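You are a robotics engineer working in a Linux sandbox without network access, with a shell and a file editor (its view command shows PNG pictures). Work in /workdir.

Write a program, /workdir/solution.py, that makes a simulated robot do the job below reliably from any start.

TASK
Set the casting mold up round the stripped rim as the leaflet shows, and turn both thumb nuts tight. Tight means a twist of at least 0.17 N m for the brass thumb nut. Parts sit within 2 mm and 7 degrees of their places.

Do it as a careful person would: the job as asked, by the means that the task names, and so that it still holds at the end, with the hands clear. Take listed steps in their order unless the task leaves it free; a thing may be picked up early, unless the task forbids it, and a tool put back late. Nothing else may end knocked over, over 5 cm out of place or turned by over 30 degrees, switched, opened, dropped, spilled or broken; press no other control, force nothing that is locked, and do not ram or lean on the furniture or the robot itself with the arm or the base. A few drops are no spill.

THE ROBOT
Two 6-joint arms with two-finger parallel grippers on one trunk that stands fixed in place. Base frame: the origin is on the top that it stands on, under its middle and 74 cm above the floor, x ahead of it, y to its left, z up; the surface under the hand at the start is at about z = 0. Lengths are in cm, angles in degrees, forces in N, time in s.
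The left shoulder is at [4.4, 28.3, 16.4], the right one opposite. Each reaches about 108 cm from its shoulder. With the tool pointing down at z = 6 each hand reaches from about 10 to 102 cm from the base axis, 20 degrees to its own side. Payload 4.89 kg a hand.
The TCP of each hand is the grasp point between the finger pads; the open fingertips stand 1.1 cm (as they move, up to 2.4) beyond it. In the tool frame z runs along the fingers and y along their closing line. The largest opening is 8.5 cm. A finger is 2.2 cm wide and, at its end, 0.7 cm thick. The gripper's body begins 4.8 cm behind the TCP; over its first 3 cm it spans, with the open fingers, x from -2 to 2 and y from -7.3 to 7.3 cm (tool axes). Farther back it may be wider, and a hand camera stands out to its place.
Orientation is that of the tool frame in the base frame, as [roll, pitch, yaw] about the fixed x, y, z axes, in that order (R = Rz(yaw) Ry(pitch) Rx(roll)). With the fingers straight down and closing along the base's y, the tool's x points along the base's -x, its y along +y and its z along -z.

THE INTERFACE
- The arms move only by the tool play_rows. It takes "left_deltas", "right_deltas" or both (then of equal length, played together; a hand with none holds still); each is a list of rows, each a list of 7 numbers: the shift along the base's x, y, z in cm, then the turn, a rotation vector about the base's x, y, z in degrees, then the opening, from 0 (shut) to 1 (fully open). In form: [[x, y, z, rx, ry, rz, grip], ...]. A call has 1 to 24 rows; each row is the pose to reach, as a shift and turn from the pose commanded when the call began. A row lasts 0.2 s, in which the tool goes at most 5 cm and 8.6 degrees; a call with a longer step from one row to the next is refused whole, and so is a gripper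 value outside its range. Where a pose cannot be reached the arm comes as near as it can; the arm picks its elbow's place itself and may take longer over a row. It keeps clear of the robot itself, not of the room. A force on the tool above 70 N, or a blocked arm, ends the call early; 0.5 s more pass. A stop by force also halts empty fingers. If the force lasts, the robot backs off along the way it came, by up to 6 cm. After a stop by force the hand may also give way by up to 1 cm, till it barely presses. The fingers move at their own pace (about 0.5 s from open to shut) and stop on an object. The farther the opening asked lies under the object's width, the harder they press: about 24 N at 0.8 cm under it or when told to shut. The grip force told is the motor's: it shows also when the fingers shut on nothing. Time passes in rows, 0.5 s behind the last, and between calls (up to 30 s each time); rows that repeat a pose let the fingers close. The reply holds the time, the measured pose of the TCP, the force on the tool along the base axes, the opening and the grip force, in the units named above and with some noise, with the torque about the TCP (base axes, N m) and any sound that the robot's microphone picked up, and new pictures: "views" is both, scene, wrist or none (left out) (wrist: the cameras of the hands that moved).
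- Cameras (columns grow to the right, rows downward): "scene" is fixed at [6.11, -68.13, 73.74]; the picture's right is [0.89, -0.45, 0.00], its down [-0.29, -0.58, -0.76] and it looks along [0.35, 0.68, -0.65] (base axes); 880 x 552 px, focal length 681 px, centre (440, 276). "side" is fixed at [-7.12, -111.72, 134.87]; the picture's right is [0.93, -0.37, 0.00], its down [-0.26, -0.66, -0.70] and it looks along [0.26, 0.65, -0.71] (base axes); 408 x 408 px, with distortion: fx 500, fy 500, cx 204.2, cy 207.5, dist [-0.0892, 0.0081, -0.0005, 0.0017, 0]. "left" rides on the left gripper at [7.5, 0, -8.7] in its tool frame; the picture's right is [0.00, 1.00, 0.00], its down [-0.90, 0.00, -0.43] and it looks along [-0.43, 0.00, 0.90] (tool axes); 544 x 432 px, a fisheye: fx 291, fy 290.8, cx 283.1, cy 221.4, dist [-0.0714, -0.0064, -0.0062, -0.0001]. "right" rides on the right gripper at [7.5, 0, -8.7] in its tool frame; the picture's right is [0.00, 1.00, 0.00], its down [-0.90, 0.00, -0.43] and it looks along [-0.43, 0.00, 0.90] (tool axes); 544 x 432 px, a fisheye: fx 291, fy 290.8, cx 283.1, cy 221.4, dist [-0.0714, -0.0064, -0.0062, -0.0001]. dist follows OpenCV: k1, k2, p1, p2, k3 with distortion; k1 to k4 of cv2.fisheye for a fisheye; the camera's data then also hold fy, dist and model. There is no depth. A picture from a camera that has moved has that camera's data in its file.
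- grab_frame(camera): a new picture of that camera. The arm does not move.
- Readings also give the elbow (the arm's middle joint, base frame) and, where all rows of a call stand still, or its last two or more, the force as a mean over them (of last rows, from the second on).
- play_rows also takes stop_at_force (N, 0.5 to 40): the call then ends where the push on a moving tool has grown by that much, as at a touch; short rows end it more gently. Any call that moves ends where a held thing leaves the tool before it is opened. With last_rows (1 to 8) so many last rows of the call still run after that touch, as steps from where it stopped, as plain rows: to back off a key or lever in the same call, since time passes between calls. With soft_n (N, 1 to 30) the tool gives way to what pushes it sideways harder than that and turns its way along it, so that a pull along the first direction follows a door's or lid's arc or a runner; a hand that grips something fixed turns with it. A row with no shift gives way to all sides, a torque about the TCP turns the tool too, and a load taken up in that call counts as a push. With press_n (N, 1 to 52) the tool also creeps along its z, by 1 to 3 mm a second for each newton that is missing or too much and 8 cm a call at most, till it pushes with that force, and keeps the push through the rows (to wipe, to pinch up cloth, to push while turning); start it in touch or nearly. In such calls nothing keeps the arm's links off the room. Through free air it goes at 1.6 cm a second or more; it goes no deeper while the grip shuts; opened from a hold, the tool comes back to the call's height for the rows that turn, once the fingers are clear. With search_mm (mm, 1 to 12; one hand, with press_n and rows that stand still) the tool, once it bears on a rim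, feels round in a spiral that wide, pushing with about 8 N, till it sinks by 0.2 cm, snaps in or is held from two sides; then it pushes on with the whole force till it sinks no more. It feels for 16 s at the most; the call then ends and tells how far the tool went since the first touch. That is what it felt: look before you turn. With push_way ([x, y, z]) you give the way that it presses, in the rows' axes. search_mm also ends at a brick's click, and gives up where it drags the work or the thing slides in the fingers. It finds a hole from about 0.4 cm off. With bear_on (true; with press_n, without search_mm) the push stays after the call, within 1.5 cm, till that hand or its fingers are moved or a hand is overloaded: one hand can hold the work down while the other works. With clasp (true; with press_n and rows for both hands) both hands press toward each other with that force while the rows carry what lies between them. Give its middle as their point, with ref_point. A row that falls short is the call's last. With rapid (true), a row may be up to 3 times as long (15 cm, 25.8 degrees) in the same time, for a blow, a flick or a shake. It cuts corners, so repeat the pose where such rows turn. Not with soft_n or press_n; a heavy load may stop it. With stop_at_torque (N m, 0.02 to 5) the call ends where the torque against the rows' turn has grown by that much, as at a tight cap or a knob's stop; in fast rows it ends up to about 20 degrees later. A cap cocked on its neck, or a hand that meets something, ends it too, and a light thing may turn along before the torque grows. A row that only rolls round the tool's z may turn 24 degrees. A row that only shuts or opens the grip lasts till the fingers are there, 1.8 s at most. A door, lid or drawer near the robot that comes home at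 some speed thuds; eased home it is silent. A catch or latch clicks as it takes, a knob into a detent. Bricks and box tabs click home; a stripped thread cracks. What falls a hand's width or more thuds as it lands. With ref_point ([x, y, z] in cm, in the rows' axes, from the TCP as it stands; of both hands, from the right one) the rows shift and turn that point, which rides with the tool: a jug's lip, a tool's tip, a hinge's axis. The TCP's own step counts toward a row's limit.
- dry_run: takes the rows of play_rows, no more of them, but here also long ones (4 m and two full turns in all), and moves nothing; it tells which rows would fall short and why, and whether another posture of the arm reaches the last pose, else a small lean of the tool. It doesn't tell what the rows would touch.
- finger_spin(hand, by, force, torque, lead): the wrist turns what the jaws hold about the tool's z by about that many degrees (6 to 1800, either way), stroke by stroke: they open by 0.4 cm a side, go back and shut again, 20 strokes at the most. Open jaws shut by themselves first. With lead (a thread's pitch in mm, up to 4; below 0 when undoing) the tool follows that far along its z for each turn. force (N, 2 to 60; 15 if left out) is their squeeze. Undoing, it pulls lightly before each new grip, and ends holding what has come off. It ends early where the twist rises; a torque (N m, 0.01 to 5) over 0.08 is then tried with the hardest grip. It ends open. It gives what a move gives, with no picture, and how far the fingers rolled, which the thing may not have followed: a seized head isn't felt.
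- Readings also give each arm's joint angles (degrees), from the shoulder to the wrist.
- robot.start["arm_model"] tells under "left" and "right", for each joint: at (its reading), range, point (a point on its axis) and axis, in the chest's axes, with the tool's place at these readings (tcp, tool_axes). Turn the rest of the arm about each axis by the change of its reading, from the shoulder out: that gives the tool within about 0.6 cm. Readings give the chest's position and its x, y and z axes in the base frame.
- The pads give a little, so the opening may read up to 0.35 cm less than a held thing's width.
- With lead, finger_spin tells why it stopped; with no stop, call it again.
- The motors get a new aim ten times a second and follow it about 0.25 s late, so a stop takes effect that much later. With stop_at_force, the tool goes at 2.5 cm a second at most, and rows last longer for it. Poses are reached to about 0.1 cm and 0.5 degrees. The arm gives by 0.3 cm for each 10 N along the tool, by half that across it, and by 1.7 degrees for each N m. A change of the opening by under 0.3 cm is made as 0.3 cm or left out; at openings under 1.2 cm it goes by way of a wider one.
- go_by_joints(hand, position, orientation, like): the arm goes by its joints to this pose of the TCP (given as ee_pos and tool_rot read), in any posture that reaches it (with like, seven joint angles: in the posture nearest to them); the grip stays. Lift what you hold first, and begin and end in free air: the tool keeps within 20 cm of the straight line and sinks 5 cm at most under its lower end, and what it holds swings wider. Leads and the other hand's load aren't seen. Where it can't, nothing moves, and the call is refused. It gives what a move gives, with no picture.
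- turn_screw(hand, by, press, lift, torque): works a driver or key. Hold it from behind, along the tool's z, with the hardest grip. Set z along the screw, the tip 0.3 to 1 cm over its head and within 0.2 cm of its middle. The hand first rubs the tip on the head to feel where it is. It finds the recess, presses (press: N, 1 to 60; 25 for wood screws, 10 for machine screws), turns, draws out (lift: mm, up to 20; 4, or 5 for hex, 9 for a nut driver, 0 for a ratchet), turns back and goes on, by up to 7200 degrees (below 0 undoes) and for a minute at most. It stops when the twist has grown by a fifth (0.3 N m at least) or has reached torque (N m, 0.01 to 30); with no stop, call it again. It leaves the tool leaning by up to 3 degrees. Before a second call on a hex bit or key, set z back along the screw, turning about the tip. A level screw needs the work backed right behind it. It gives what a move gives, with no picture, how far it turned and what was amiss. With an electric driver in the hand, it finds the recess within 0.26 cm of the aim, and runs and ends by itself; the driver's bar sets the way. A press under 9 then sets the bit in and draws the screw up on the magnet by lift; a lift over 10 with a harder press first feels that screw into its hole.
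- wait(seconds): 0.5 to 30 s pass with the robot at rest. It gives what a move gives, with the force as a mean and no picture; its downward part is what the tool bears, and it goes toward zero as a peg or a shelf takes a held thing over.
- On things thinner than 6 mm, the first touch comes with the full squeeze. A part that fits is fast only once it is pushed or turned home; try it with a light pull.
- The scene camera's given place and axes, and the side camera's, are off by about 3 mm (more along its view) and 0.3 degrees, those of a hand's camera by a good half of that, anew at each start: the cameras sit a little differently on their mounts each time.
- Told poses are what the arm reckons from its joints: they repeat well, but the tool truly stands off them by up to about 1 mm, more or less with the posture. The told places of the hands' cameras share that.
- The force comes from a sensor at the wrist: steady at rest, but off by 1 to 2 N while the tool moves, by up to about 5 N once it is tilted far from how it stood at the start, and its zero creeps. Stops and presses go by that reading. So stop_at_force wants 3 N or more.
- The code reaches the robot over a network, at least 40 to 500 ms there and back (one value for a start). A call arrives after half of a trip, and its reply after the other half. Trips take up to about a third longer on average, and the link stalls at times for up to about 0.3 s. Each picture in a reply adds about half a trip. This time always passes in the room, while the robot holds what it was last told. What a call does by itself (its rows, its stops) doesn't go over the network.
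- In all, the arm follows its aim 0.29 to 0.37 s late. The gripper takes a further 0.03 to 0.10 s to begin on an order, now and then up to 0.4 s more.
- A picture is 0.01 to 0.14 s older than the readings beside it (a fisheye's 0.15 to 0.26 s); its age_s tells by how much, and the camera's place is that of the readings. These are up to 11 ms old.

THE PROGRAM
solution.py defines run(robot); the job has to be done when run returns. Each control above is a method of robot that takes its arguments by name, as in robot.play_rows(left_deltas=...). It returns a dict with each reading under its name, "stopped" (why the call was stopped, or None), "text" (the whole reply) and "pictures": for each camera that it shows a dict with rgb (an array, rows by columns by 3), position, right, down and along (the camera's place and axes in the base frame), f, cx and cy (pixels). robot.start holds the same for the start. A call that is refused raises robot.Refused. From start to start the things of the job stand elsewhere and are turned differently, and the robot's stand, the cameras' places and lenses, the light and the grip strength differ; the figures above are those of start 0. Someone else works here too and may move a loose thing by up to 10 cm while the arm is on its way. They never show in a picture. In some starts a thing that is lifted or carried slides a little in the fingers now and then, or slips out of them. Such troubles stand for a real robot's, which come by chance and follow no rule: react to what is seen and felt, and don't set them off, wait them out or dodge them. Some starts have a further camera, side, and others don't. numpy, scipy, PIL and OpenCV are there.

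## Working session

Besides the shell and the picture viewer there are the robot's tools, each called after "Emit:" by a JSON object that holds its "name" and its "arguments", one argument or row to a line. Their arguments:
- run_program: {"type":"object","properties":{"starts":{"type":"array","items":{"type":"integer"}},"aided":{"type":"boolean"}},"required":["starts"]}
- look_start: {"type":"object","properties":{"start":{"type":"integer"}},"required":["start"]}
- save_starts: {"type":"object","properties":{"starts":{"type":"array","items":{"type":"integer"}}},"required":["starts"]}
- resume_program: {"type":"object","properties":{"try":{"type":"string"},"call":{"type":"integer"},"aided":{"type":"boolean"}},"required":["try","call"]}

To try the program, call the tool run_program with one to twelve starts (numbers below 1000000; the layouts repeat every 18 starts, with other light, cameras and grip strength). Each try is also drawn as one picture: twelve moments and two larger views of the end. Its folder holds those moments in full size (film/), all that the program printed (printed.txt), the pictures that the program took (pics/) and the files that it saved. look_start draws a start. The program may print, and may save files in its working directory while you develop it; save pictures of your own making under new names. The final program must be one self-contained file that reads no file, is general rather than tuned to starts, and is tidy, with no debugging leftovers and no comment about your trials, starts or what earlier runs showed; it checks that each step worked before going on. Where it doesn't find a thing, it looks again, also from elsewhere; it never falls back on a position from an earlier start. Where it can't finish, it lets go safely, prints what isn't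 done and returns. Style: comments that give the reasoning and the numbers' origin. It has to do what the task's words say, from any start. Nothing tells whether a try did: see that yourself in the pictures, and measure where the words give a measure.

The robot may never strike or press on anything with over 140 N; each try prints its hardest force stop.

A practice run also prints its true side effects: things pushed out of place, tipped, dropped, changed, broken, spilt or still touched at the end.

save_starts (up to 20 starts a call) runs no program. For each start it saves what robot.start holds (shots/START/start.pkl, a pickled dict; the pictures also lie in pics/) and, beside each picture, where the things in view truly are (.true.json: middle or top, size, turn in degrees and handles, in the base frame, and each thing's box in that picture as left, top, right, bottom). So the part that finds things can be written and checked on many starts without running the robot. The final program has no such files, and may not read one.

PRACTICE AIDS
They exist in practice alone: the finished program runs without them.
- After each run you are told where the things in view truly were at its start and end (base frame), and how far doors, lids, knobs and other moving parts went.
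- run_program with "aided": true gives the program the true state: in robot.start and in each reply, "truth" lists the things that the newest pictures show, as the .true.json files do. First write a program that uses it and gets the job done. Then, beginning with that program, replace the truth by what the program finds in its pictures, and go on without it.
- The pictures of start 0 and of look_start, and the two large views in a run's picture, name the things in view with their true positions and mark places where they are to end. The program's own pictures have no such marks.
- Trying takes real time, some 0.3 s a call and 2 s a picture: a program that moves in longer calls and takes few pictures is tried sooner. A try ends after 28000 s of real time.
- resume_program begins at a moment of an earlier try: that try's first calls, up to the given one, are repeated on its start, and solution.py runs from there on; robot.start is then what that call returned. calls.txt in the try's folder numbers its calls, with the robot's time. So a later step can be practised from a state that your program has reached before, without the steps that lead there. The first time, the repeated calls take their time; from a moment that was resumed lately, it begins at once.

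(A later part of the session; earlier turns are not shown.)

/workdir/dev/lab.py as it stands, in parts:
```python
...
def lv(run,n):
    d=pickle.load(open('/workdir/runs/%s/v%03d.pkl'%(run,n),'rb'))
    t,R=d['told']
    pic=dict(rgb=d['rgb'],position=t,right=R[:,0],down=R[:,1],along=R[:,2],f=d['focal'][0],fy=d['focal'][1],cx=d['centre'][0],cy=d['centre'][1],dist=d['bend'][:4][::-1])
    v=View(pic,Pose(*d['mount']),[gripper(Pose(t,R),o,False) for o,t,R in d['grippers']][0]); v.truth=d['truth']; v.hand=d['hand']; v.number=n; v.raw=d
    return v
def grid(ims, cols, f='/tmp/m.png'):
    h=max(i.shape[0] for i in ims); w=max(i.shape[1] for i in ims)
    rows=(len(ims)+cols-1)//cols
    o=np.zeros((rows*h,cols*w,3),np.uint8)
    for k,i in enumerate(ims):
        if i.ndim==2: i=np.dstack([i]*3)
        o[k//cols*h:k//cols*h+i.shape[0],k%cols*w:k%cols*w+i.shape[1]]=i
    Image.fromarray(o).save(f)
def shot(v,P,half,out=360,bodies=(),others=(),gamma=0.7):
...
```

```bash
cd /workdir; dev/sum.sh 020 | grep "^3 rim@42: F25"; cat > dev/l43.py <<'E'
from lab import *
run='020_start1'; ims=[]
for n,P in ((131,(37.5,-1.8,5.2)),(132,(37.5,-1.8,5.2)),(133,(37.5,-1.8,5.2)),(134,(25.1,-2.8,1.3)),(135,(25.1,-2.8,1.3)),(136,(25.1,-2.8,1.3)),(138,(38.3,3,7.7)),(139,(38.3,3,7.7)),(140,(38.3,3,7.7)),(128,(29.2,-12.4,1.3)),(129,(29.2,-12.4,1.3)),(130,(29.2,-12.4,1.3))):
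    v=lv(run,n); print(n,[(t['centre'],t['tilt']) for t in v.truth if 'nut' in t['name']]); ims.append(shot(v,P,40,300))
grid(ims,6)
E
cd dev; python3 l43.py; grep -n "10 nut" -A12 ../runs/020_start1/printed.txt | sed -n 1,32p | cut -c1-200
```

```text
3 rim@42: F25[1.21/0.72 t90] F22[1.14/0.70 t90] at(37.3 10.4 2.4) L w3.39 up[1.0.0.] put(44.16 17.67) touch-0.01 | F56[1.32/0.75 t90] at(44.2 17.6 2.4) L w3.55 up[0.0.1.] put(25.00 8.00) touch-0.00 | F2[1.51/0.94 t180] at(25.0 8.0 2.5) L w3.52 up[1.0.0.] put(25.69 7.57) touch0.03 | F2[1.30/0.74 t90] at(24.3 6.1 2.4) L w3.55 up[0.0.1.] put(25.00 8.00) touch-0.07 | F2[1.47/0.89 t180] at(25.0 8.0 2.5) L w3.44 up[1.0.0.] put(25.77 7.46) touch0.04 | F31[1.30/0.78 t90] at(24.3 6.1 2.4) L w3.55 up[0.0.1.] put(25.00 7.00) touch-0.05 | F2[1.48/0.90 t180] at(25.1 6.9 2.5) L w3.52 up[1.0.0.] put(24.28 7.45) touch-0.17 | F2[1.33/0.78 t90] at(24.2 7.6 2.4) L w3.55 up[0.0.1.] put(25.00 8.00) touch-0.03 | F2[1.49/0.88 t0] at(25.0 8.0 0.8) L w3.39 hand[-0.02 -0.03 0.04] short0.09 | F2[1.49/0.90 t1] over0.17
131 [([37.5, -1.7, 5.3], 136), ([25.4, -29.6, 1.3], 0)]
132 [([37.5, -1.7, 5.3], 136), ([25.4, -29.6, 1.3], 0)]
133 [([37.5, -1.7, 5.3], 136), ([25.4, -29.6, 1.3], 0)]
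134 [([25.1, -2.7, 1.3], 180), ([25.4, -29.6, 1.3], 0)]
135 [([25.1, -2.7, 1.3], 180), ([25.4, -29.6, 1.3], 0)]
136 [([25.1, -2.7, 1.3], 180), ([25.4, -29.6, 1.3], 0)]
138 [([38.3, 3.0, 7.7], 180), ([25.4, -29.6, 1.3], 0)]
139 [([38.3, 3.0, 7.7], 180), ([25.4, -29.6, 1.3], 0)]
140 [([38.3, 3.0, 7.7], 180), ([25.4, -29.6, 1.3], 0)]
128 [([29.2, -12.4, 1.3], 0), ([25.4, -29.6, 1.3], 0)]
129 [([29.2, -12.4, 1.3], 0), ([25.4, -29.6, 1.3], 0)]
130 [([29.2, -12.4, 1.3], 0), ([25.4, -29.6, 1.3], 0)]
181:== 10 nut clock 826.1 view 127 cpu 76
182-  find 128 NUT guesses 2 ['1.40/0.91 t0', '1.31/0.92free t1']
183-  part (29.24 -12.44 0.63 | -0.0 0.0 -0.0) over seat inf
184-  grip left (29.28 -12.43 3.35 | 179.9 0.2 66.8) width 2.4 2.48 [-0.5  0.2  0.5] up None
185-  INJECTED DROP at (36.89 0.59 13.25 | 179.8 -0.2 -121.3)
186-nut: dropped on purpose
187:== 10 nut clock 850.7 view 130 cpu 77
188-  base 131 (38.35 -4.04 0.53 | -0.1 -0.0 -90.0) 0.77
189-  find 131 NUT guesses 158 ['1.14/0.54 t0', '1.13/0.53 t0', '1.12/0.52 t0']
190-  part (37.51 -1.82 4.67 | -0.0 0.0 66.1) over seat inf
191-  grip left (38.32 -2.29 7.66 | -180.0 0.1 146.8) width 2.4 2.4 [-0.7  1.4  5.5] up [0. 0. 1.]
192-  put down (25.00 -2.00 0.60 | -0.0 -0.0 -33.3) tool (25.78 -2.52 3.59 | -180.0 0.1 146.7) picky True
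193-  touched at 0.68 2.36 [-1.  -0.1  0.9]
194:== 10 nut clock 899.8 view 133 cpu 98
195-  find 134 NUT guesses 4 ['1.22/0.78 t0', '1.20/0.85free t3']
196-  part (25.14 -2.75 0.29 | -0.0 -0.0 -0.1) over seat inf
197-  grip left (25.13 -2.78 3.08 | 179.9 0.1 147.7) width 2.4 2.4 [-0.7  0.   1. ] up None
198-  in hand 137 [ 0.06 -0.03  0.06] tilt 0.3 ['66/92', '64/92', '33/96', '42/100']
199-  base 137 (38.32 -4.07 0.54 | 0.0 -0.0 -90.0) 0.79
200-  down [ 0.03 -0.02 -0.28] short -0.32 (38.31 2.98 10.07 | -180.0 0.3 -90.1)
201:== 10 nut clock 930.8 view 137 cpu 98
202-  base 138 (38.33 -4.06 0.55 | 0.0 0.0 -89.9) 0.77
203-  find 138 NUT guesses 2 ['1.30/0.83 t2', '0.99/0.53 t1']
204-  part (38.36 2.97 6.63 | 1.1 2.1 -89.9) over seat 0.33
205-  spin 1050.0 None (38.24 3.03 9.38 | 179.7 0.5 -5.3) 3.72
206-  spin 900.0 None (38.38 2.99 9.39 | 179.6 0.1 -5.3) 3.72
207-  spin 900.0 None (38.25 2.97 9.40 | 180.0 0.5 -6.0) 3.72
208-  spin 900.0 None (38.31 2.99 9.41 | -179.6 0.3 -6.1) 3.72
209:== 10 nut clock 1194.0 view 140 cpu 99
210-  base 141 (38.35 -4.04 0.58 | -0.0 0.0 -89.9) 0.79
211-  find 141 NUT guesses 2 ['1.33/0.81 t1']
212-  part (38.31 2.95 6.64 | -1.0 -1.0 -89.9) over seat 0.35
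```

View /tmp/m.png

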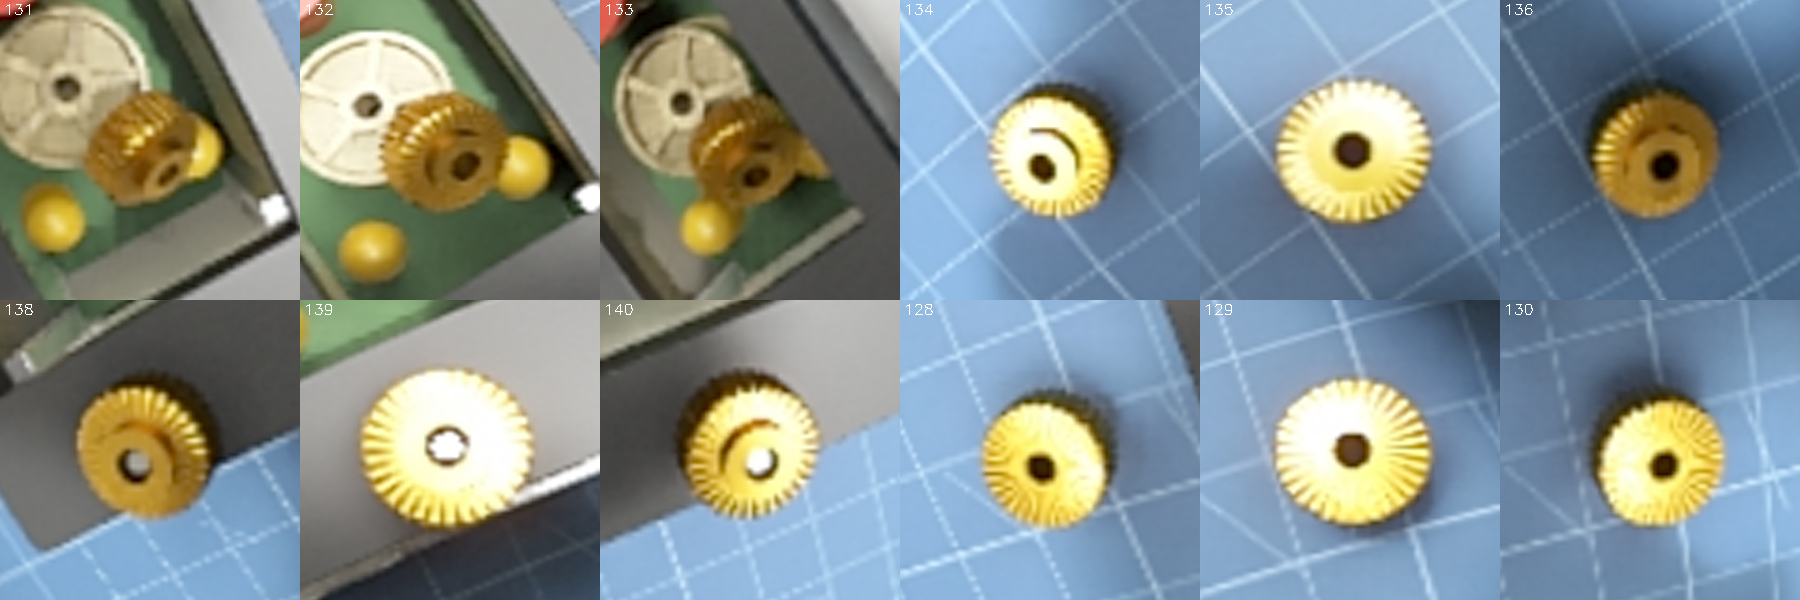

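```bash
cd /workdir; ls; wc -l src/*.py; cat build.sh
```

```text
build.sh
dev
pics
runs
shots
solution.py
src
start0
  274 src/a_geometry.py
  241 src/b_parts.py
  158 src/c_vision.py
  186 src/d_finding.py
  220 src/e_bench.py
  154 src/f_hands.py
   92 src/g_holds.py
  423 src/h_job.py
   74 src/z_debug.py
 1822 total
#!/bin/bash
# usage: build.sh exp <file> | dev ['python lines'] | final
cd /workdir
case $1 in
 exp) cat src/[0a-y]_*.py src/z_debug.py $2 > solution.py;;
 dev) (cat src/[0a-y]_*.py src/z_debug.py; echo "$2") > solution.py;;
 final) cat src/[0a-y]_*.py | grep -v '# DEBUG$' > solution.py;;
esac
python3 -c "import ast;ast.parse(open('solution.py').read())" && wc -l solution.py
```

```bash
cd /workdir; cat src/a_geometry.py src/b_parts.py
```

```text
import collections
import functools
import itertools
import typing

import cv2
import numpy as np
from scipy import ndimage
from scipy.spatial import ConvexHull
from scipy.spatial.transform import Rotation

# ---------------------------------------------------------------------------
# Geometry (cm and degrees throughout)
# ---------------------------------------------------------------------------

X, Y, Z = np.eye(3)


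def unit(v):
    return v / (np.linalg.norm(v, axis=-1, keepdims=True) + 1e-12)


def turn(vector):
    """The rotation matrix of a rotation vector."""
    return Rotation.from_rotvec(vector, degrees=True).as_matrix()


def turn_vector(matrix):
    return Rotation.from_matrix(matrix).as_rotvec(degrees=True)


def angle(a, b):
    return np.degrees(np.arctan2(np.linalg.norm(np.cross(a, b)), np.dot(a, b)))


def swing(a, b):
    """The smallest rotation that takes direction a to direction b."""
    axis = np.cross(a, b) + 1e-9 * np.cross(a, (0.6, 0.8, 0))      # opposite directions have no axis of their own
    return turn(axis / (np.linalg.norm(axis) + 1e-30) * angle(a, b))


def apart(a, b):
    """The distance of two points as seen from above."""
    return np.linalg.norm(a[:2] - b[:2])


def heading(v):
    return np.degrees(np.arctan2(v[1], v[0]))


def wrap(a):
    return (a + 180) % 360 - 180


class Pose:
    """A rigid placement: p -> R p + t."""

    def __init__(self, t=(0, 0, 0), R=np.eye(3)):
        self.t, self.R = np.array(t, float), np.array(R, float)

    def __call__(self, points):
        return np.asarray(points) @ self.R.T + self.t

    def __matmul__(self, other):
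        return Pose(self(other.t), self.R @ other.R)

    def inv(self):
        return Pose(-self.t @ self.R, self.R.T)

    def shifted(self, shift):
        return Pose(self.t + shift, self.R)

    def at_height(self, z):
        return Pose((*self.t[:2], z), self.R)

    def turned(self, R, about):
        return Pose(about + R @ (self.t - about), R @ self.R)

    @property
    def tilt(self):
        return angle(self.R[:, 2], Z)


def level(x, y, z, yaw=0.0):
    return Pose((x, y, z), turn(yaw * Z))


class Solid:
    """A convex body, kept as its planes, its triangles and points along its edges."""

    def __init__(self, corners, spacing=0.6):
        corners = np.array(corners, float)
        hull = ConvexHull(corners)
        planes = np.unique(hull.equations.round(5), axis=0)
        self.normals, self.offsets = planes[:, :3], planes[:, 3]
        self.triangles, self.facing = corners[hull.simplices], hull.equations[:, :3]
        pairs = sorted({tuple(sorted((s[i], s[i - 1]))) for s in hull.simplices for i in range(3)})
        self.points = np.vstack([corners] + [
            np.linspace(a, b, int(np.linalg.norm(a - b) / spacing) + 2)[1:-1] for a, b in corners[np.array(pairs)]])
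        self.middle = corners.mean(0)
        self.radius = np.linalg.norm(corners - self.middle, axis=1).max()

    def distance(self, points, stretch=1.0):
        """How far points lie outside (at least); below zero inside. Gaps along z count stretch times."""
        weights = np.where(abs(self.normals[:, 2]) > 0.99, stretch, 1)
        return ((points @ self.normals.T + self.offsets) * weights).max(1)

    def entry(self, eye, rays):
        """How far rays from eye go till they enter it. It is taken a little small, not to hide its own edges."""
        rate = rays @ self.normals.T
        rate[np.abs(rate) < 1e-9] = 1e-9
        cut = -(self.normals @ eye + self.offsets + 0.015) / rate
        enter, leave = np.where(rate < 0, cut, 0).max(1), np.where(rate > 0, cut, np.inf).min(1)
        return np.where(enter < leave, enter, np.inf)


def rectangle(x0, x1, y0, y1):
    return np.array([[x0, y0], [x1, y0], [x1, y1], [x0, y1]], float)


def polygon(x, y, radius, n, start=0.0):
    a = np.radians(start + np.arange(n) * 360 / n)
    return np.c_[x + radius * np.cos(a), y + radius * np.sin(a)]


def at_height(outline, z):
    return np.c_[outline, np.full(len(outline), float(z))]


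def prism(outline, z0, z1, spacing=0.6):
    return Solid(np.vstack([at_height(outline, z0), at_height(outline, z1)]), spacing)


class Shape:
    """What a thing looks like (edges) and the room it takes (solids), in its own axes.

    The origin is the middle of its underside and z is up when it is in place.
    """

    def __init__(self, size):
        self.size = np.array(size, float)
        self.face, self.face_height = [], size[2]     # its outline from above, then those of its windows
        self.middle = Z * size[2] / 2
        self.solids, self.lathes = [], []
        self.points, self.tangents = np.zeros((0, 3)), np.zeros((0, 3))

    def cloud(self):
        return np.vstack([solid.points for solid in self.solids])

    def skin(self):
        """Points spread evenly over its surface, and the outward directions there."""
        triangles = np.vstack([solid.triangles for solid in self.solids])
        facing = np.vstack([solid.facing for solid in self.solids])
        areas = np.linalg.norm(np.cross(*(triangles[:, 1:] - triangles[:, :1]).swapaxes(0, 1)), axis=1).cumsum()
        count = int(min(50 + areas[-1], 220))
        chosen = np.searchsorted(areas, (np.arange(count) + 0.5) / count * areas[-1])
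        points = (np.random.default_rng(0).dirichlet((1, 1, 1), count)[..., None] * triangles[chosen]).sum(1)
        outside = np.all([solid.distance(points) > -0.01 for solid in self.solids], 0)
        return points[outside], facing[chosen][outside]

    def add(self, points, tangents):
        self.points = np.vstack([self.points, points])
        self.tangents = np.vstack([self.tangents, np.broadcast_to(tangents, points.shape)])

    def line(self, a, b, spacing=0.25, trim=0.12):
        self.add(*along_line(np.array(a, float), np.array(b, float), spacing, trim))

    def loop(self, outline, z, **options):
        corners = at_height(outline, z)
        for a, b in zip(corners, np.roll(corners, 1, 0)):
            self.line(a, b, **options)

    def uprights(self, outline, z0, z1, **options):
        for x, y in outline:
            self.line((x, y, z0), (x, y, z1), **options)

    def ring(self, x, y, z, radius):
        out = at_height(polygon(0, 0, 1, max(10, int(radius * 40))), 0)
        self.add(out * radius + (x, y, z), np.cross(Z, out))

    def lathe(self, x, y, *pieces):
        """A round body from convex pieces of its profile, each [(radius, z), ...] upward."""
        for piece in pieces:
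            self.solids.append(Solid(np.vstack([at_height(polygon(x, y, r, 12), z) for r, z in piece]), 1.0))
        profile = [p for piece in pieces for p in piece]
        profile = [p for i, p in enumerate(profile) if i == 0 or p != profile[i - 1]]
        self.lathes.append((np.array([x, y, 0.0]), np.array([(0, profile[0][1]), *profile, (0, profile[-1][1])])))

    def edges(self, eye):
        """Points and directions of the edges that may show from eye."""
        found = [(self.points, self.tangents)]
        for centre, profile in self.lathes:
            found += [(p + centre, t) for p, t in lathe_edges(profile, eye - centre)]
        return np.vstack([p for p, _ in found]), np.vstack([t for _, t in found])


def along_line(a, b, spacing, trim):
    length = np.linalg.norm(b - a)
    end = min(trim / length, 0.5)
    points = a + np.linspace(end, 1 - end, int(max(length - 2 * trim, 0) / spacing + 1.5))[:, None] * (b - a)
    return points, np.tile((b - a) / length, (len(points), 1))


def lathe_edges(profile, eye):
    """The outline of a round body as seen from eye, and its sharp rings."""
    normals = unit(np.diff(profile, axis=0)[:, ::-1] * (1, -1))
    away, bearing = np.hypot(*eye[:2]) + 1e-9, np.arctan2(eye[1], eye[0])
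    for (r, z), below, above in zip(profile[1:-1], normals, normals[1:]):
        out = at_height(polygon(0, 0, 1, max(10, int(r * 45))), 0)
        sight = np.c_[out @ eye - r, np.full(len(out), eye[2] - z)]
        front_below, front_above = sight @ below > 0, sight @ above > 0
        sharp = below @ above < 0.5
        keep = (front_below | front_above) if sharp else (front_below != front_above)
        yield (out * r + z * Z)[keep], np.cross(Z, out)[keep]
    for (r0, z0), (r1, z1), (nr, nz) in zip(profile, profile[1:], normals):
        cosine = (r0 - nz * (eye[2] - z0) / nr) / away if abs(nr) > 1e-6 else 2
        if abs(cosine) < 1:
            for a in (bearing + np.arccos(cosine), bearing - np.arccos(cosine)):
                out = np.array([np.cos(a), np.sin(a), 0])
                yield along_line(out * r0 + z0 * Z, out * r1 + z1 * Z, 0.15, 0.1)


class Body:
    """A shape at a pose."""

    def __init__(self, shape, pose):
        self.shape, self.pose = shape, pose

    @property
    def middle(self):
        return self.pose(self.shape.middle)

    def points(self):
        return self.pose(self.shape.cloud)

    def entry(self, eye, rays):
        eye, rays = self.pose.inv()(eye), rays @ self.pose.R
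        ranges = np.full(len(rays), np.inf)
        for solid in self.shape.solids:
            to = solid.middle - eye
            near = to @ to - (rays @ to) ** 2 < solid.radius ** 2
            if near.any():
                ranges[near] = np.minimum(ranges[near], solid.entry(eye, rays[near]))
        return ranges

    def distance(self, points, limit, stretch=1.0):
        """The least distance of points from it, or limit if that is smaller."""
        points, cloud, margin = self.pose.inv()(points), self.shape.cloud, max(limit, 0)
        points = points[((points > cloud.min(0) - margin) & (points < cloud.max(0) + margin)).all(1)]
        for solid in self.shape.solids if len(points) else ():
            limit = min(limit, solid.distance(points, stretch).min())
        return limit


def block(outline, z0, z1, spacing):
    shape = Shape((0, 0, z1))
    shape.solids.append(prism(outline, z0, z1, spacing))
    return Body(shape, Pose())


def clearance(movers, bodies, limit, stretch=1.0):
    """The least gap between movers and the bodies or the table, or limit if that is smaller."""
    for mover in movers:
        points = mover.points()
        limit = min(limit, stretch * points[:, 2].min())
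        for body in bodies:
            others = body.points()
            if (others.min(0) < points.max(0) + limit).all() and (points.min(0) < others.max(0) + limit).all():
                limit = mover.distance(others, body.distance(points, limit, stretch), stretch)
    return limit


# ---------------------------------------------------------------------------
# The kit and the gripper. Sizes were measured on the parts, in close pictures
# and by touch. The mold's x runs from the domes' end to the cone's end.
# ---------------------------------------------------------------------------

SLAB_TOP, POST_TOP, WALL_TOP, STUD_TOP = 1.2, 5.2, 5.6, 7.8
PLATE_THICK, PIN_HIGH, FRAME_THICK = 1.2, 0.6, 0.8
STUD_X = 7.0
DOME_PINS, RIM_PIN, CONE_PIN = ((-3.2, 1.8), (-3.2, -1.8)), (-0.4, 0.0), (3.1, 0.0)
STAND_SLOTS, STAND_FLOOR = (-5.1, -1.7, 1.7, 5.1), 0.4
BOARD_THICK = 0.6


def base_shape():
    shape = Shape((17.2, 10.0, STUD_TOP))
    slab = rectangle(-8.57, 8.57, -4.97, 4.97)
    shape.face, shape.face_height = [slab], SLAB_TOP
    shape.loop(slab, SLAB_TOP, spacing=0.35)
    shape.solids.append(prism(slab, 0, SLAB_TOP, 1.0))
    post = np.array([[4.4, 2.4], [5.0, 2.4], [5.0, 2.9], [5.6, 2.9], [5.6, 2.4], [6.2, 2.4],
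                     [6.2, 4.2], [4.4, 4.2], [4.4, 3.6], [4.9, 3.6], [4.9, 3.0], [4.4, 3.0]])
    for sx in (1, -1):
        for sy in (1, -1):
            shape.loop(post * (sx, sy), POST_TOP, spacing=0.28, trim=0.15)
            shape.uprights(post[[0, 1, 4, 5, 6, 7, 8, 11]] * (sx, sy), SLAB_TOP, POST_TOP, spacing=0.6, trim=0.3)
            for piece in ((4.4, 5.0, 2.4, 3.0), (5.6, 6.2, 2.4, 4.2), (4.4, 6.2, 3.6, 4.2), (4.9, 6.2, 2.9, 4.2)):
                shape.solids.append(prism(rectangle(*piece) * (sx, sy), SLAB_TOP, POST_TOP, 1.0))
        spacer = polygon(sx * STUD_X, 0, 0.65, 6, 30)
        shape.loop(spacer, WALL_TOP)
        shape.solids.append(prism(spacer, SLAB_TOP, WALL_TOP, 1.0))
        shape.lathe(sx * STUD_X, 0, [(0.29, WALL_TOP), (0.29, STUD_TOP)])
    return shape


def plate_shape():
    shape = Shape((9.9, 5.9, PLATE_THICK))
    corner = np.array([[4.95, 2.35], [4.35, 2.35], [4.35, 2.95]])
    outline = np.vstack([corner, corner[::-1] * (-1, 1), -corner, corner[::-1] * (1, -1)])
    shape.face = [outline]
    shape.loop(outline, PLATE_THICK)
    shape.loop(outline, 0, spacing=0.4)
    shape.solids += [prism(rectangle(-4.95, 4.95, -2.35, 2.35), 0, PLATE_THICK),
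                     prism(rectangle(-4.35, 4.35, -2.95, 2.95), 0, PLATE_THICK)]
    for x, y in (*DOME_PINS, RIM_PIN, CONE_PIN):
        shape.lathe(x, y, [(0.22, PLATE_THICK), (0.22, PLATE_THICK + PIN_HIGH)])
    return shape


def wall_shape(length):
    shape = Shape((length, 0.5, 4.4))
    outline = rectangle(-length / 2, length / 2, -0.25, 0.25)
    shape.loop(outline, 4.4, spacing=0.15)
    shape.loop(outline, 0, spacing=0.15)
    shape.uprights(outline, 0, 4.4, spacing=0.2)
    shape.solids.append(prism(outline, 0, 4.4))
    return shape


def frame_shape():
    shape = Shape((16.0, 8.2, FRAME_THICK))
    outline, window = shape.face = rectangle(-8, 8, -4.1, 4.1), rectangle(-4.8, 4.8, -2.8, 2.8)
    for z in (0, FRAME_THICK):
        shape.loop(outline, z, spacing=0.3, trim=0.6)
        shape.loop(window, z, spacing=0.3)
    for s in (1, -1):
        for z in (0, FRAME_THICK):
            shape.ring(s * STUD_X, 0, z, 0.38)
        shape.solids += [prism(rectangle(4.8, 8, -4.1, 4.1) * s, 0, FRAME_THICK),
                         prism(rectangle(-8, 8, 2.8, 4.1) * s, 0, FRAME_THICK)]
    return shape


def round_shape(*pieces, rings=()):
    radius, height = max(r for piece in pieces for r, _ in piece), pieces[-1][-1][1]
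    shape = Shape((2 * radius, 2 * radius, height))
    shape.face = [polygon(0, 0, radius, 24)]
    shape.lathe(0, 0, *pieces)
    for ring, z in rings:
        shape.ring(0, 0, z, ring)
    return shape


def stand_shape():
    """The walls' stand: its slots run along x, like the walls in it."""
    shape = Shape((11.6, 12.8, 1.4))
    outline = rectangle(-5.8, 5.8, -6.4, 6.4)
    shape.face = [outline]
    shape.loop(outline, 1.4, spacing=0.4)
    shape.solids.append(prism(outline, 0, STAND_FLOOR, 1.0))
    ends = [-6.4, *(y + side for y in STAND_SLOTS for side in (-0.3, 0.3)), 6.4]
    shape.solids += [prism(rectangle(-5.8, 5.8, *rib), 0, 1.4, 1.0) for rib in zip(ends[::2], ends[1::2])]
    return shape


def leaflet_shape():
    """The leaflet leans back along x. From above, only the strip along its foot shows true."""
    shape = Shape((27, 42, 27))
    shape.face, shape.face_height = [rectangle(0, 3, -21, 21)], 0
    shape.solids.append(Solid([(x, y, z) for x, z in ((0, 0), (13.7, 27), (27, 0)) for y in (-21, 21)], 2.0))
    return shape


BASE, STAND, LEAFLET = base_shape(), stand_shape(), leaflet_shape()
PLATE, FRAME, SHORT_WALL, LONG_WALL = plate_shape(), frame_shape(), wall_shape(5.7), wall_shape(9.7)
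DOME = round_shape([(0.7, 0), (0.7, 0.95), (0.66, 1.17), (0.55, 1.37), (0.37, 1.52), (0.12, 1.61)])
CONE = round_shape([(0.72, 0), (0.72, 1.0)], [(0.72, 1.0), (1.2, 2.4), (1.2, 3.2)])
# The rim's lip and hub show on its spoked side only.
RIM = round_shape([(1.8, 0), (1.8, 1.8)], rings=[(0.3, 0), (0.3, 1.8), (0.6, 1.8), (1.6, 1.8)])
NUT = round_shape([(0.7, 0), (0.7, 0.4)], [(1.22, 0.4), (1.22, 1.4)], rings=[(0.31, 0), (0.31, 1.4)])
ROUND, WALLS, ON_PINS = (CONE, RIM, NUT, DOME), (LONG_WALL, SHORT_WALL), (DOME, RIM, CONE)

FULL_OPEN = 8.53


def fingertip(opening):
    """How far the fingertips stand beyond the TCP; they swing on a linkage."""
    return np.interp(opening, (0, 1.4, 2.5, 3.6, 5.0, 6.0, 7.0, 8.1, 8.53),
                     (2.38, 2.39, 2.36, 2.28, 2.08, 1.88, 1.60, 1.22, 1.07))


@functools.cache
def gripper_shape(opening, camera):
    """The hand in the tool's axes: pads, links, body, flange, a box, and the camera with 0.7 to spare."""
    shape = Shape((0, 0, 0))
    inner, tip = opening / 2, fingertip(opening)
    root = tip - 3.75
    for s in (1, -1):
        links = [(1.3, inner, root), (1.3, inner + 1.4, root), (1.3, inner + 3.1, root - 0.8),
                 (1.3, 6.3 + 0.03 * opening, -6.2 - 0.3 * opening), (1.9, 3.7, -9.0), (1.9, 0.6, -9.0),
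                 (1.9, 0.4 + 0.45 * inner, root - 2.6)]
        shape.solids += [
            prism(rectangle(-1.1, 1.1, s * inner, s * (inner + 0.75)), root, tip, 0.4),
            prism(rectangle(-0.85, 0.85, s * (inner + 0.7), s * (inner + 1.35)), root, tip - 0.55),
            Solid([(side * x, s * y, z) for x, y, z in links for side in (1, -1)], 1.5)]
    shape.solids += [prism(rectangle(-2, 2, -3.9, 3.9), -8.0, -4.8, 2.0),
                     prism(polygon(0, 0, 4.2, 8), -28.0, -7.8, 3.0),
                     prism(rectangle(-5.6, 0, -2.2, 2.2), -12.0, -8.0, 2.0)]
    if camera:
        shape.solids.append(prism(rectangle(3, 9.9, -2.8, 2.8), -12.0, -7.5, 2.0))
    return shape


def gripper(pose, opening, camera=True):
    return Body(gripper_shape(round(float(opening), 1), camera), pose)


def wrist_shape():
    """From the last joint, a link goes 10 along x to the one before, and the next 12.7 along y to the forearm."""
    shape = Shape((0, 0, 0))
    shape.solids += [prism(rectangle(*link), -5, 5, 2.5) for link in ((-5, 15, -5, 5), (5, 15, 5, 18))]
    return shape


WRIST, WRIST_AT = wrist_shape(), -24.2 * Z


class Handle(typing.NamedTuple):
    """A box within a part whose two faces across one axis can be gripped. On a round side they are lines."""
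    centre: tuple
    half: tuple
    axis: int


def handles(centre, half, axes):
    return tuple(Handle(centre, half, "xyz".index(axis)) for axis in axes)


class Kind(typing.NamedTuple):
    """How a part is handled. It goes into the mold with the fingers straight down."""
    name: str
    width: float        # between the pads
    tip: float          # the fingertips' height over the part's underside
    yaws: tuple         # how the hand may be turned against the part
    entry: float        # how high over its seat the part meets posts, pin or stud
    ups: tuple          # what points up as it rests: upright first, then each a quarter turn further from that
    handles: tuple      # to move it or turn it over by
    rest: float = 0.0   # how high over its seat it is let go


ANY = tuple(range(0, 360, 15))
KINDS = {
    PLATE: Kind("plate", 5.9, 0.25, (0, 180), POST_TOP - SLAB_TOP, (Z, X, -Z),
                handles((0, 0, 0.6), (4.3, 2.95, 0.6), "y")),
    # Across its whole width, so that a touch on the studs doesn't tip it.
    FRAME: Kind("frame", 8.2, 0.15, (0, 180), STUD_TOP - WALL_TOP, (Z, Y),
                handles((0, 0, 0.4), (7.5, 4.1, 0.4), "y") + handles((6.4, 0, 0.4), (1.6, 2.8, 0.4), "xz")
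                + handles((0, 3.45, 0.4), (4.8, 0.65, 0.4), "yz")),
    CONE: Kind("cone", 2.4, 1.6, ANY, PIN_HIGH, (Z, turn(80 * Y) @ Z, -Z),
               handles((0, 0, 2.8), (0, 1.2, 0.4), "y") + handles((0, 0, 1.6), (0.5, 0.5, 1.6), "z")),
    RIM: Kind("rim", 3.5, 0.4, ANY, PIN_HIGH, (Z, X, -Z),
              handles((0, 0, 0.9), (0, 1.75, 0.9), "y") + handles((0, 0, 0.9), (1.2, 1.2, 0.9), "z")),
    DOME: Kind("dome", 1.4, 0.3, ANY, PIN_HIGH, (Z, turn(93 * Y) @ Z),
               handles((0, 0, 0.6), (0, 0.7, 0.6), "y") + handles((0, 0, 0.8), (0.2, 0.2, 0.8), "z")),
    # A nut's collar slips over the stud, and its thread begins 0.6 above the frame.
    NUT: Kind("nut", 2.4, 0.4, ANY, STUD_TOP - WALL_TOP - FRAME_THICK, (Z, X, -Z),
              handles((0, 0, 0.9), (0, 1.2, 0.5), "y") + handles((0, 0, 0.7), (0.5, 0.5, 0.7), "z"), rest=0.6),
    # No finger fits between a short wall and the cone or stud, so it is held by its ends.
    # The fingers then meet the posts, and it slides the last 0.7 down its slots by itself.
    SHORT_WALL: Kind("short wall", 5.7, 3.3, (90, 270), POST_TOP - SLAB_TOP, (Z, Y),
                     handles((0, 0, 2.2), (2.85, 0.25, 2.2), "xyz"), rest=0.7),
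    # A long wall is too long to be held by its ends, so from flat it goes by way of standing on one.
    LONG_WALL: Kind("long wall", 0.5, 3.15, (0, 180), POST_TOP - SLAB_TOP, (Z, X, Y),
                    handles((0, 0, 2.2), (4.85, 0.25, 2.2), "yz")),
}

# The leaflet's order, with each part's seat in the base's axes.
PLATE_TOP = SLAB_TOP + PLATE_THICK
STEPS = [(PLATE, level(0, 0, SLAB_TOP)),
         *((DOME, level(*pin, PLATE_TOP)) for pin in DOME_PINS),
         (RIM, level(*RIM_PIN, PLATE_TOP)),
         (CONE, level(*CONE_PIN, PLATE_TOP)),
         *((SHORT_WALL, level(x, 0, SLAB_TOP, 90)) for x in (-5.3, 5.3)),
         *((LONG_WALL, level(0, y, SLAB_TOP)) for y in (3.3, -3.3)),
         (FRAME, level(0, 0, WALL_TOP)),
         *((NUT, level(x, 0, WALL_TOP + FRAME_THICK)) for x in (-STUD_X, STUD_X))]


def flipped(part, turns):
    """The part after each of these turns (rotation vectors in its own axes) about its middle."""
    return [Body(part.shape, part.pose @ Pose().turned(turn(vector), part.shape.middle)) for vector in turns]


def twins(part):
    """The poses in which the part fills the same room. Of a round one, the first has its y level."""
    if part.shape in ROUND:
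        return flipped(part, [(heading(part.pose.R[2]) + yaw) * Z for yaw in ANY])
    return flipped(part, 180 * np.array([0 * Z, Z] if part.shape is PLATE else [0 * Z, Z, X, Y]))


def nearest_rest(part):
    """Which of its ways to rest the part is nearest to, its twin that rests so, and how far off it is."""
    off, rank, twin = min(((angle(twin.pose.R @ up, Z), rank, twin) for twin in twins(part)
                           for rank, up in enumerate(KINDS[part.shape].ups)), key=lambda found: round(found[0], 3))
    return rank, twin, off


def resting(shape, R, at, floor):
    """A part turned by R, with its middle over a point and its lowest point on the floor."""
    return Body(shape, Pose((*(at - R @ shape.middle)[:2], floor - (shape.cloud @ R[2]).min()), R))
```

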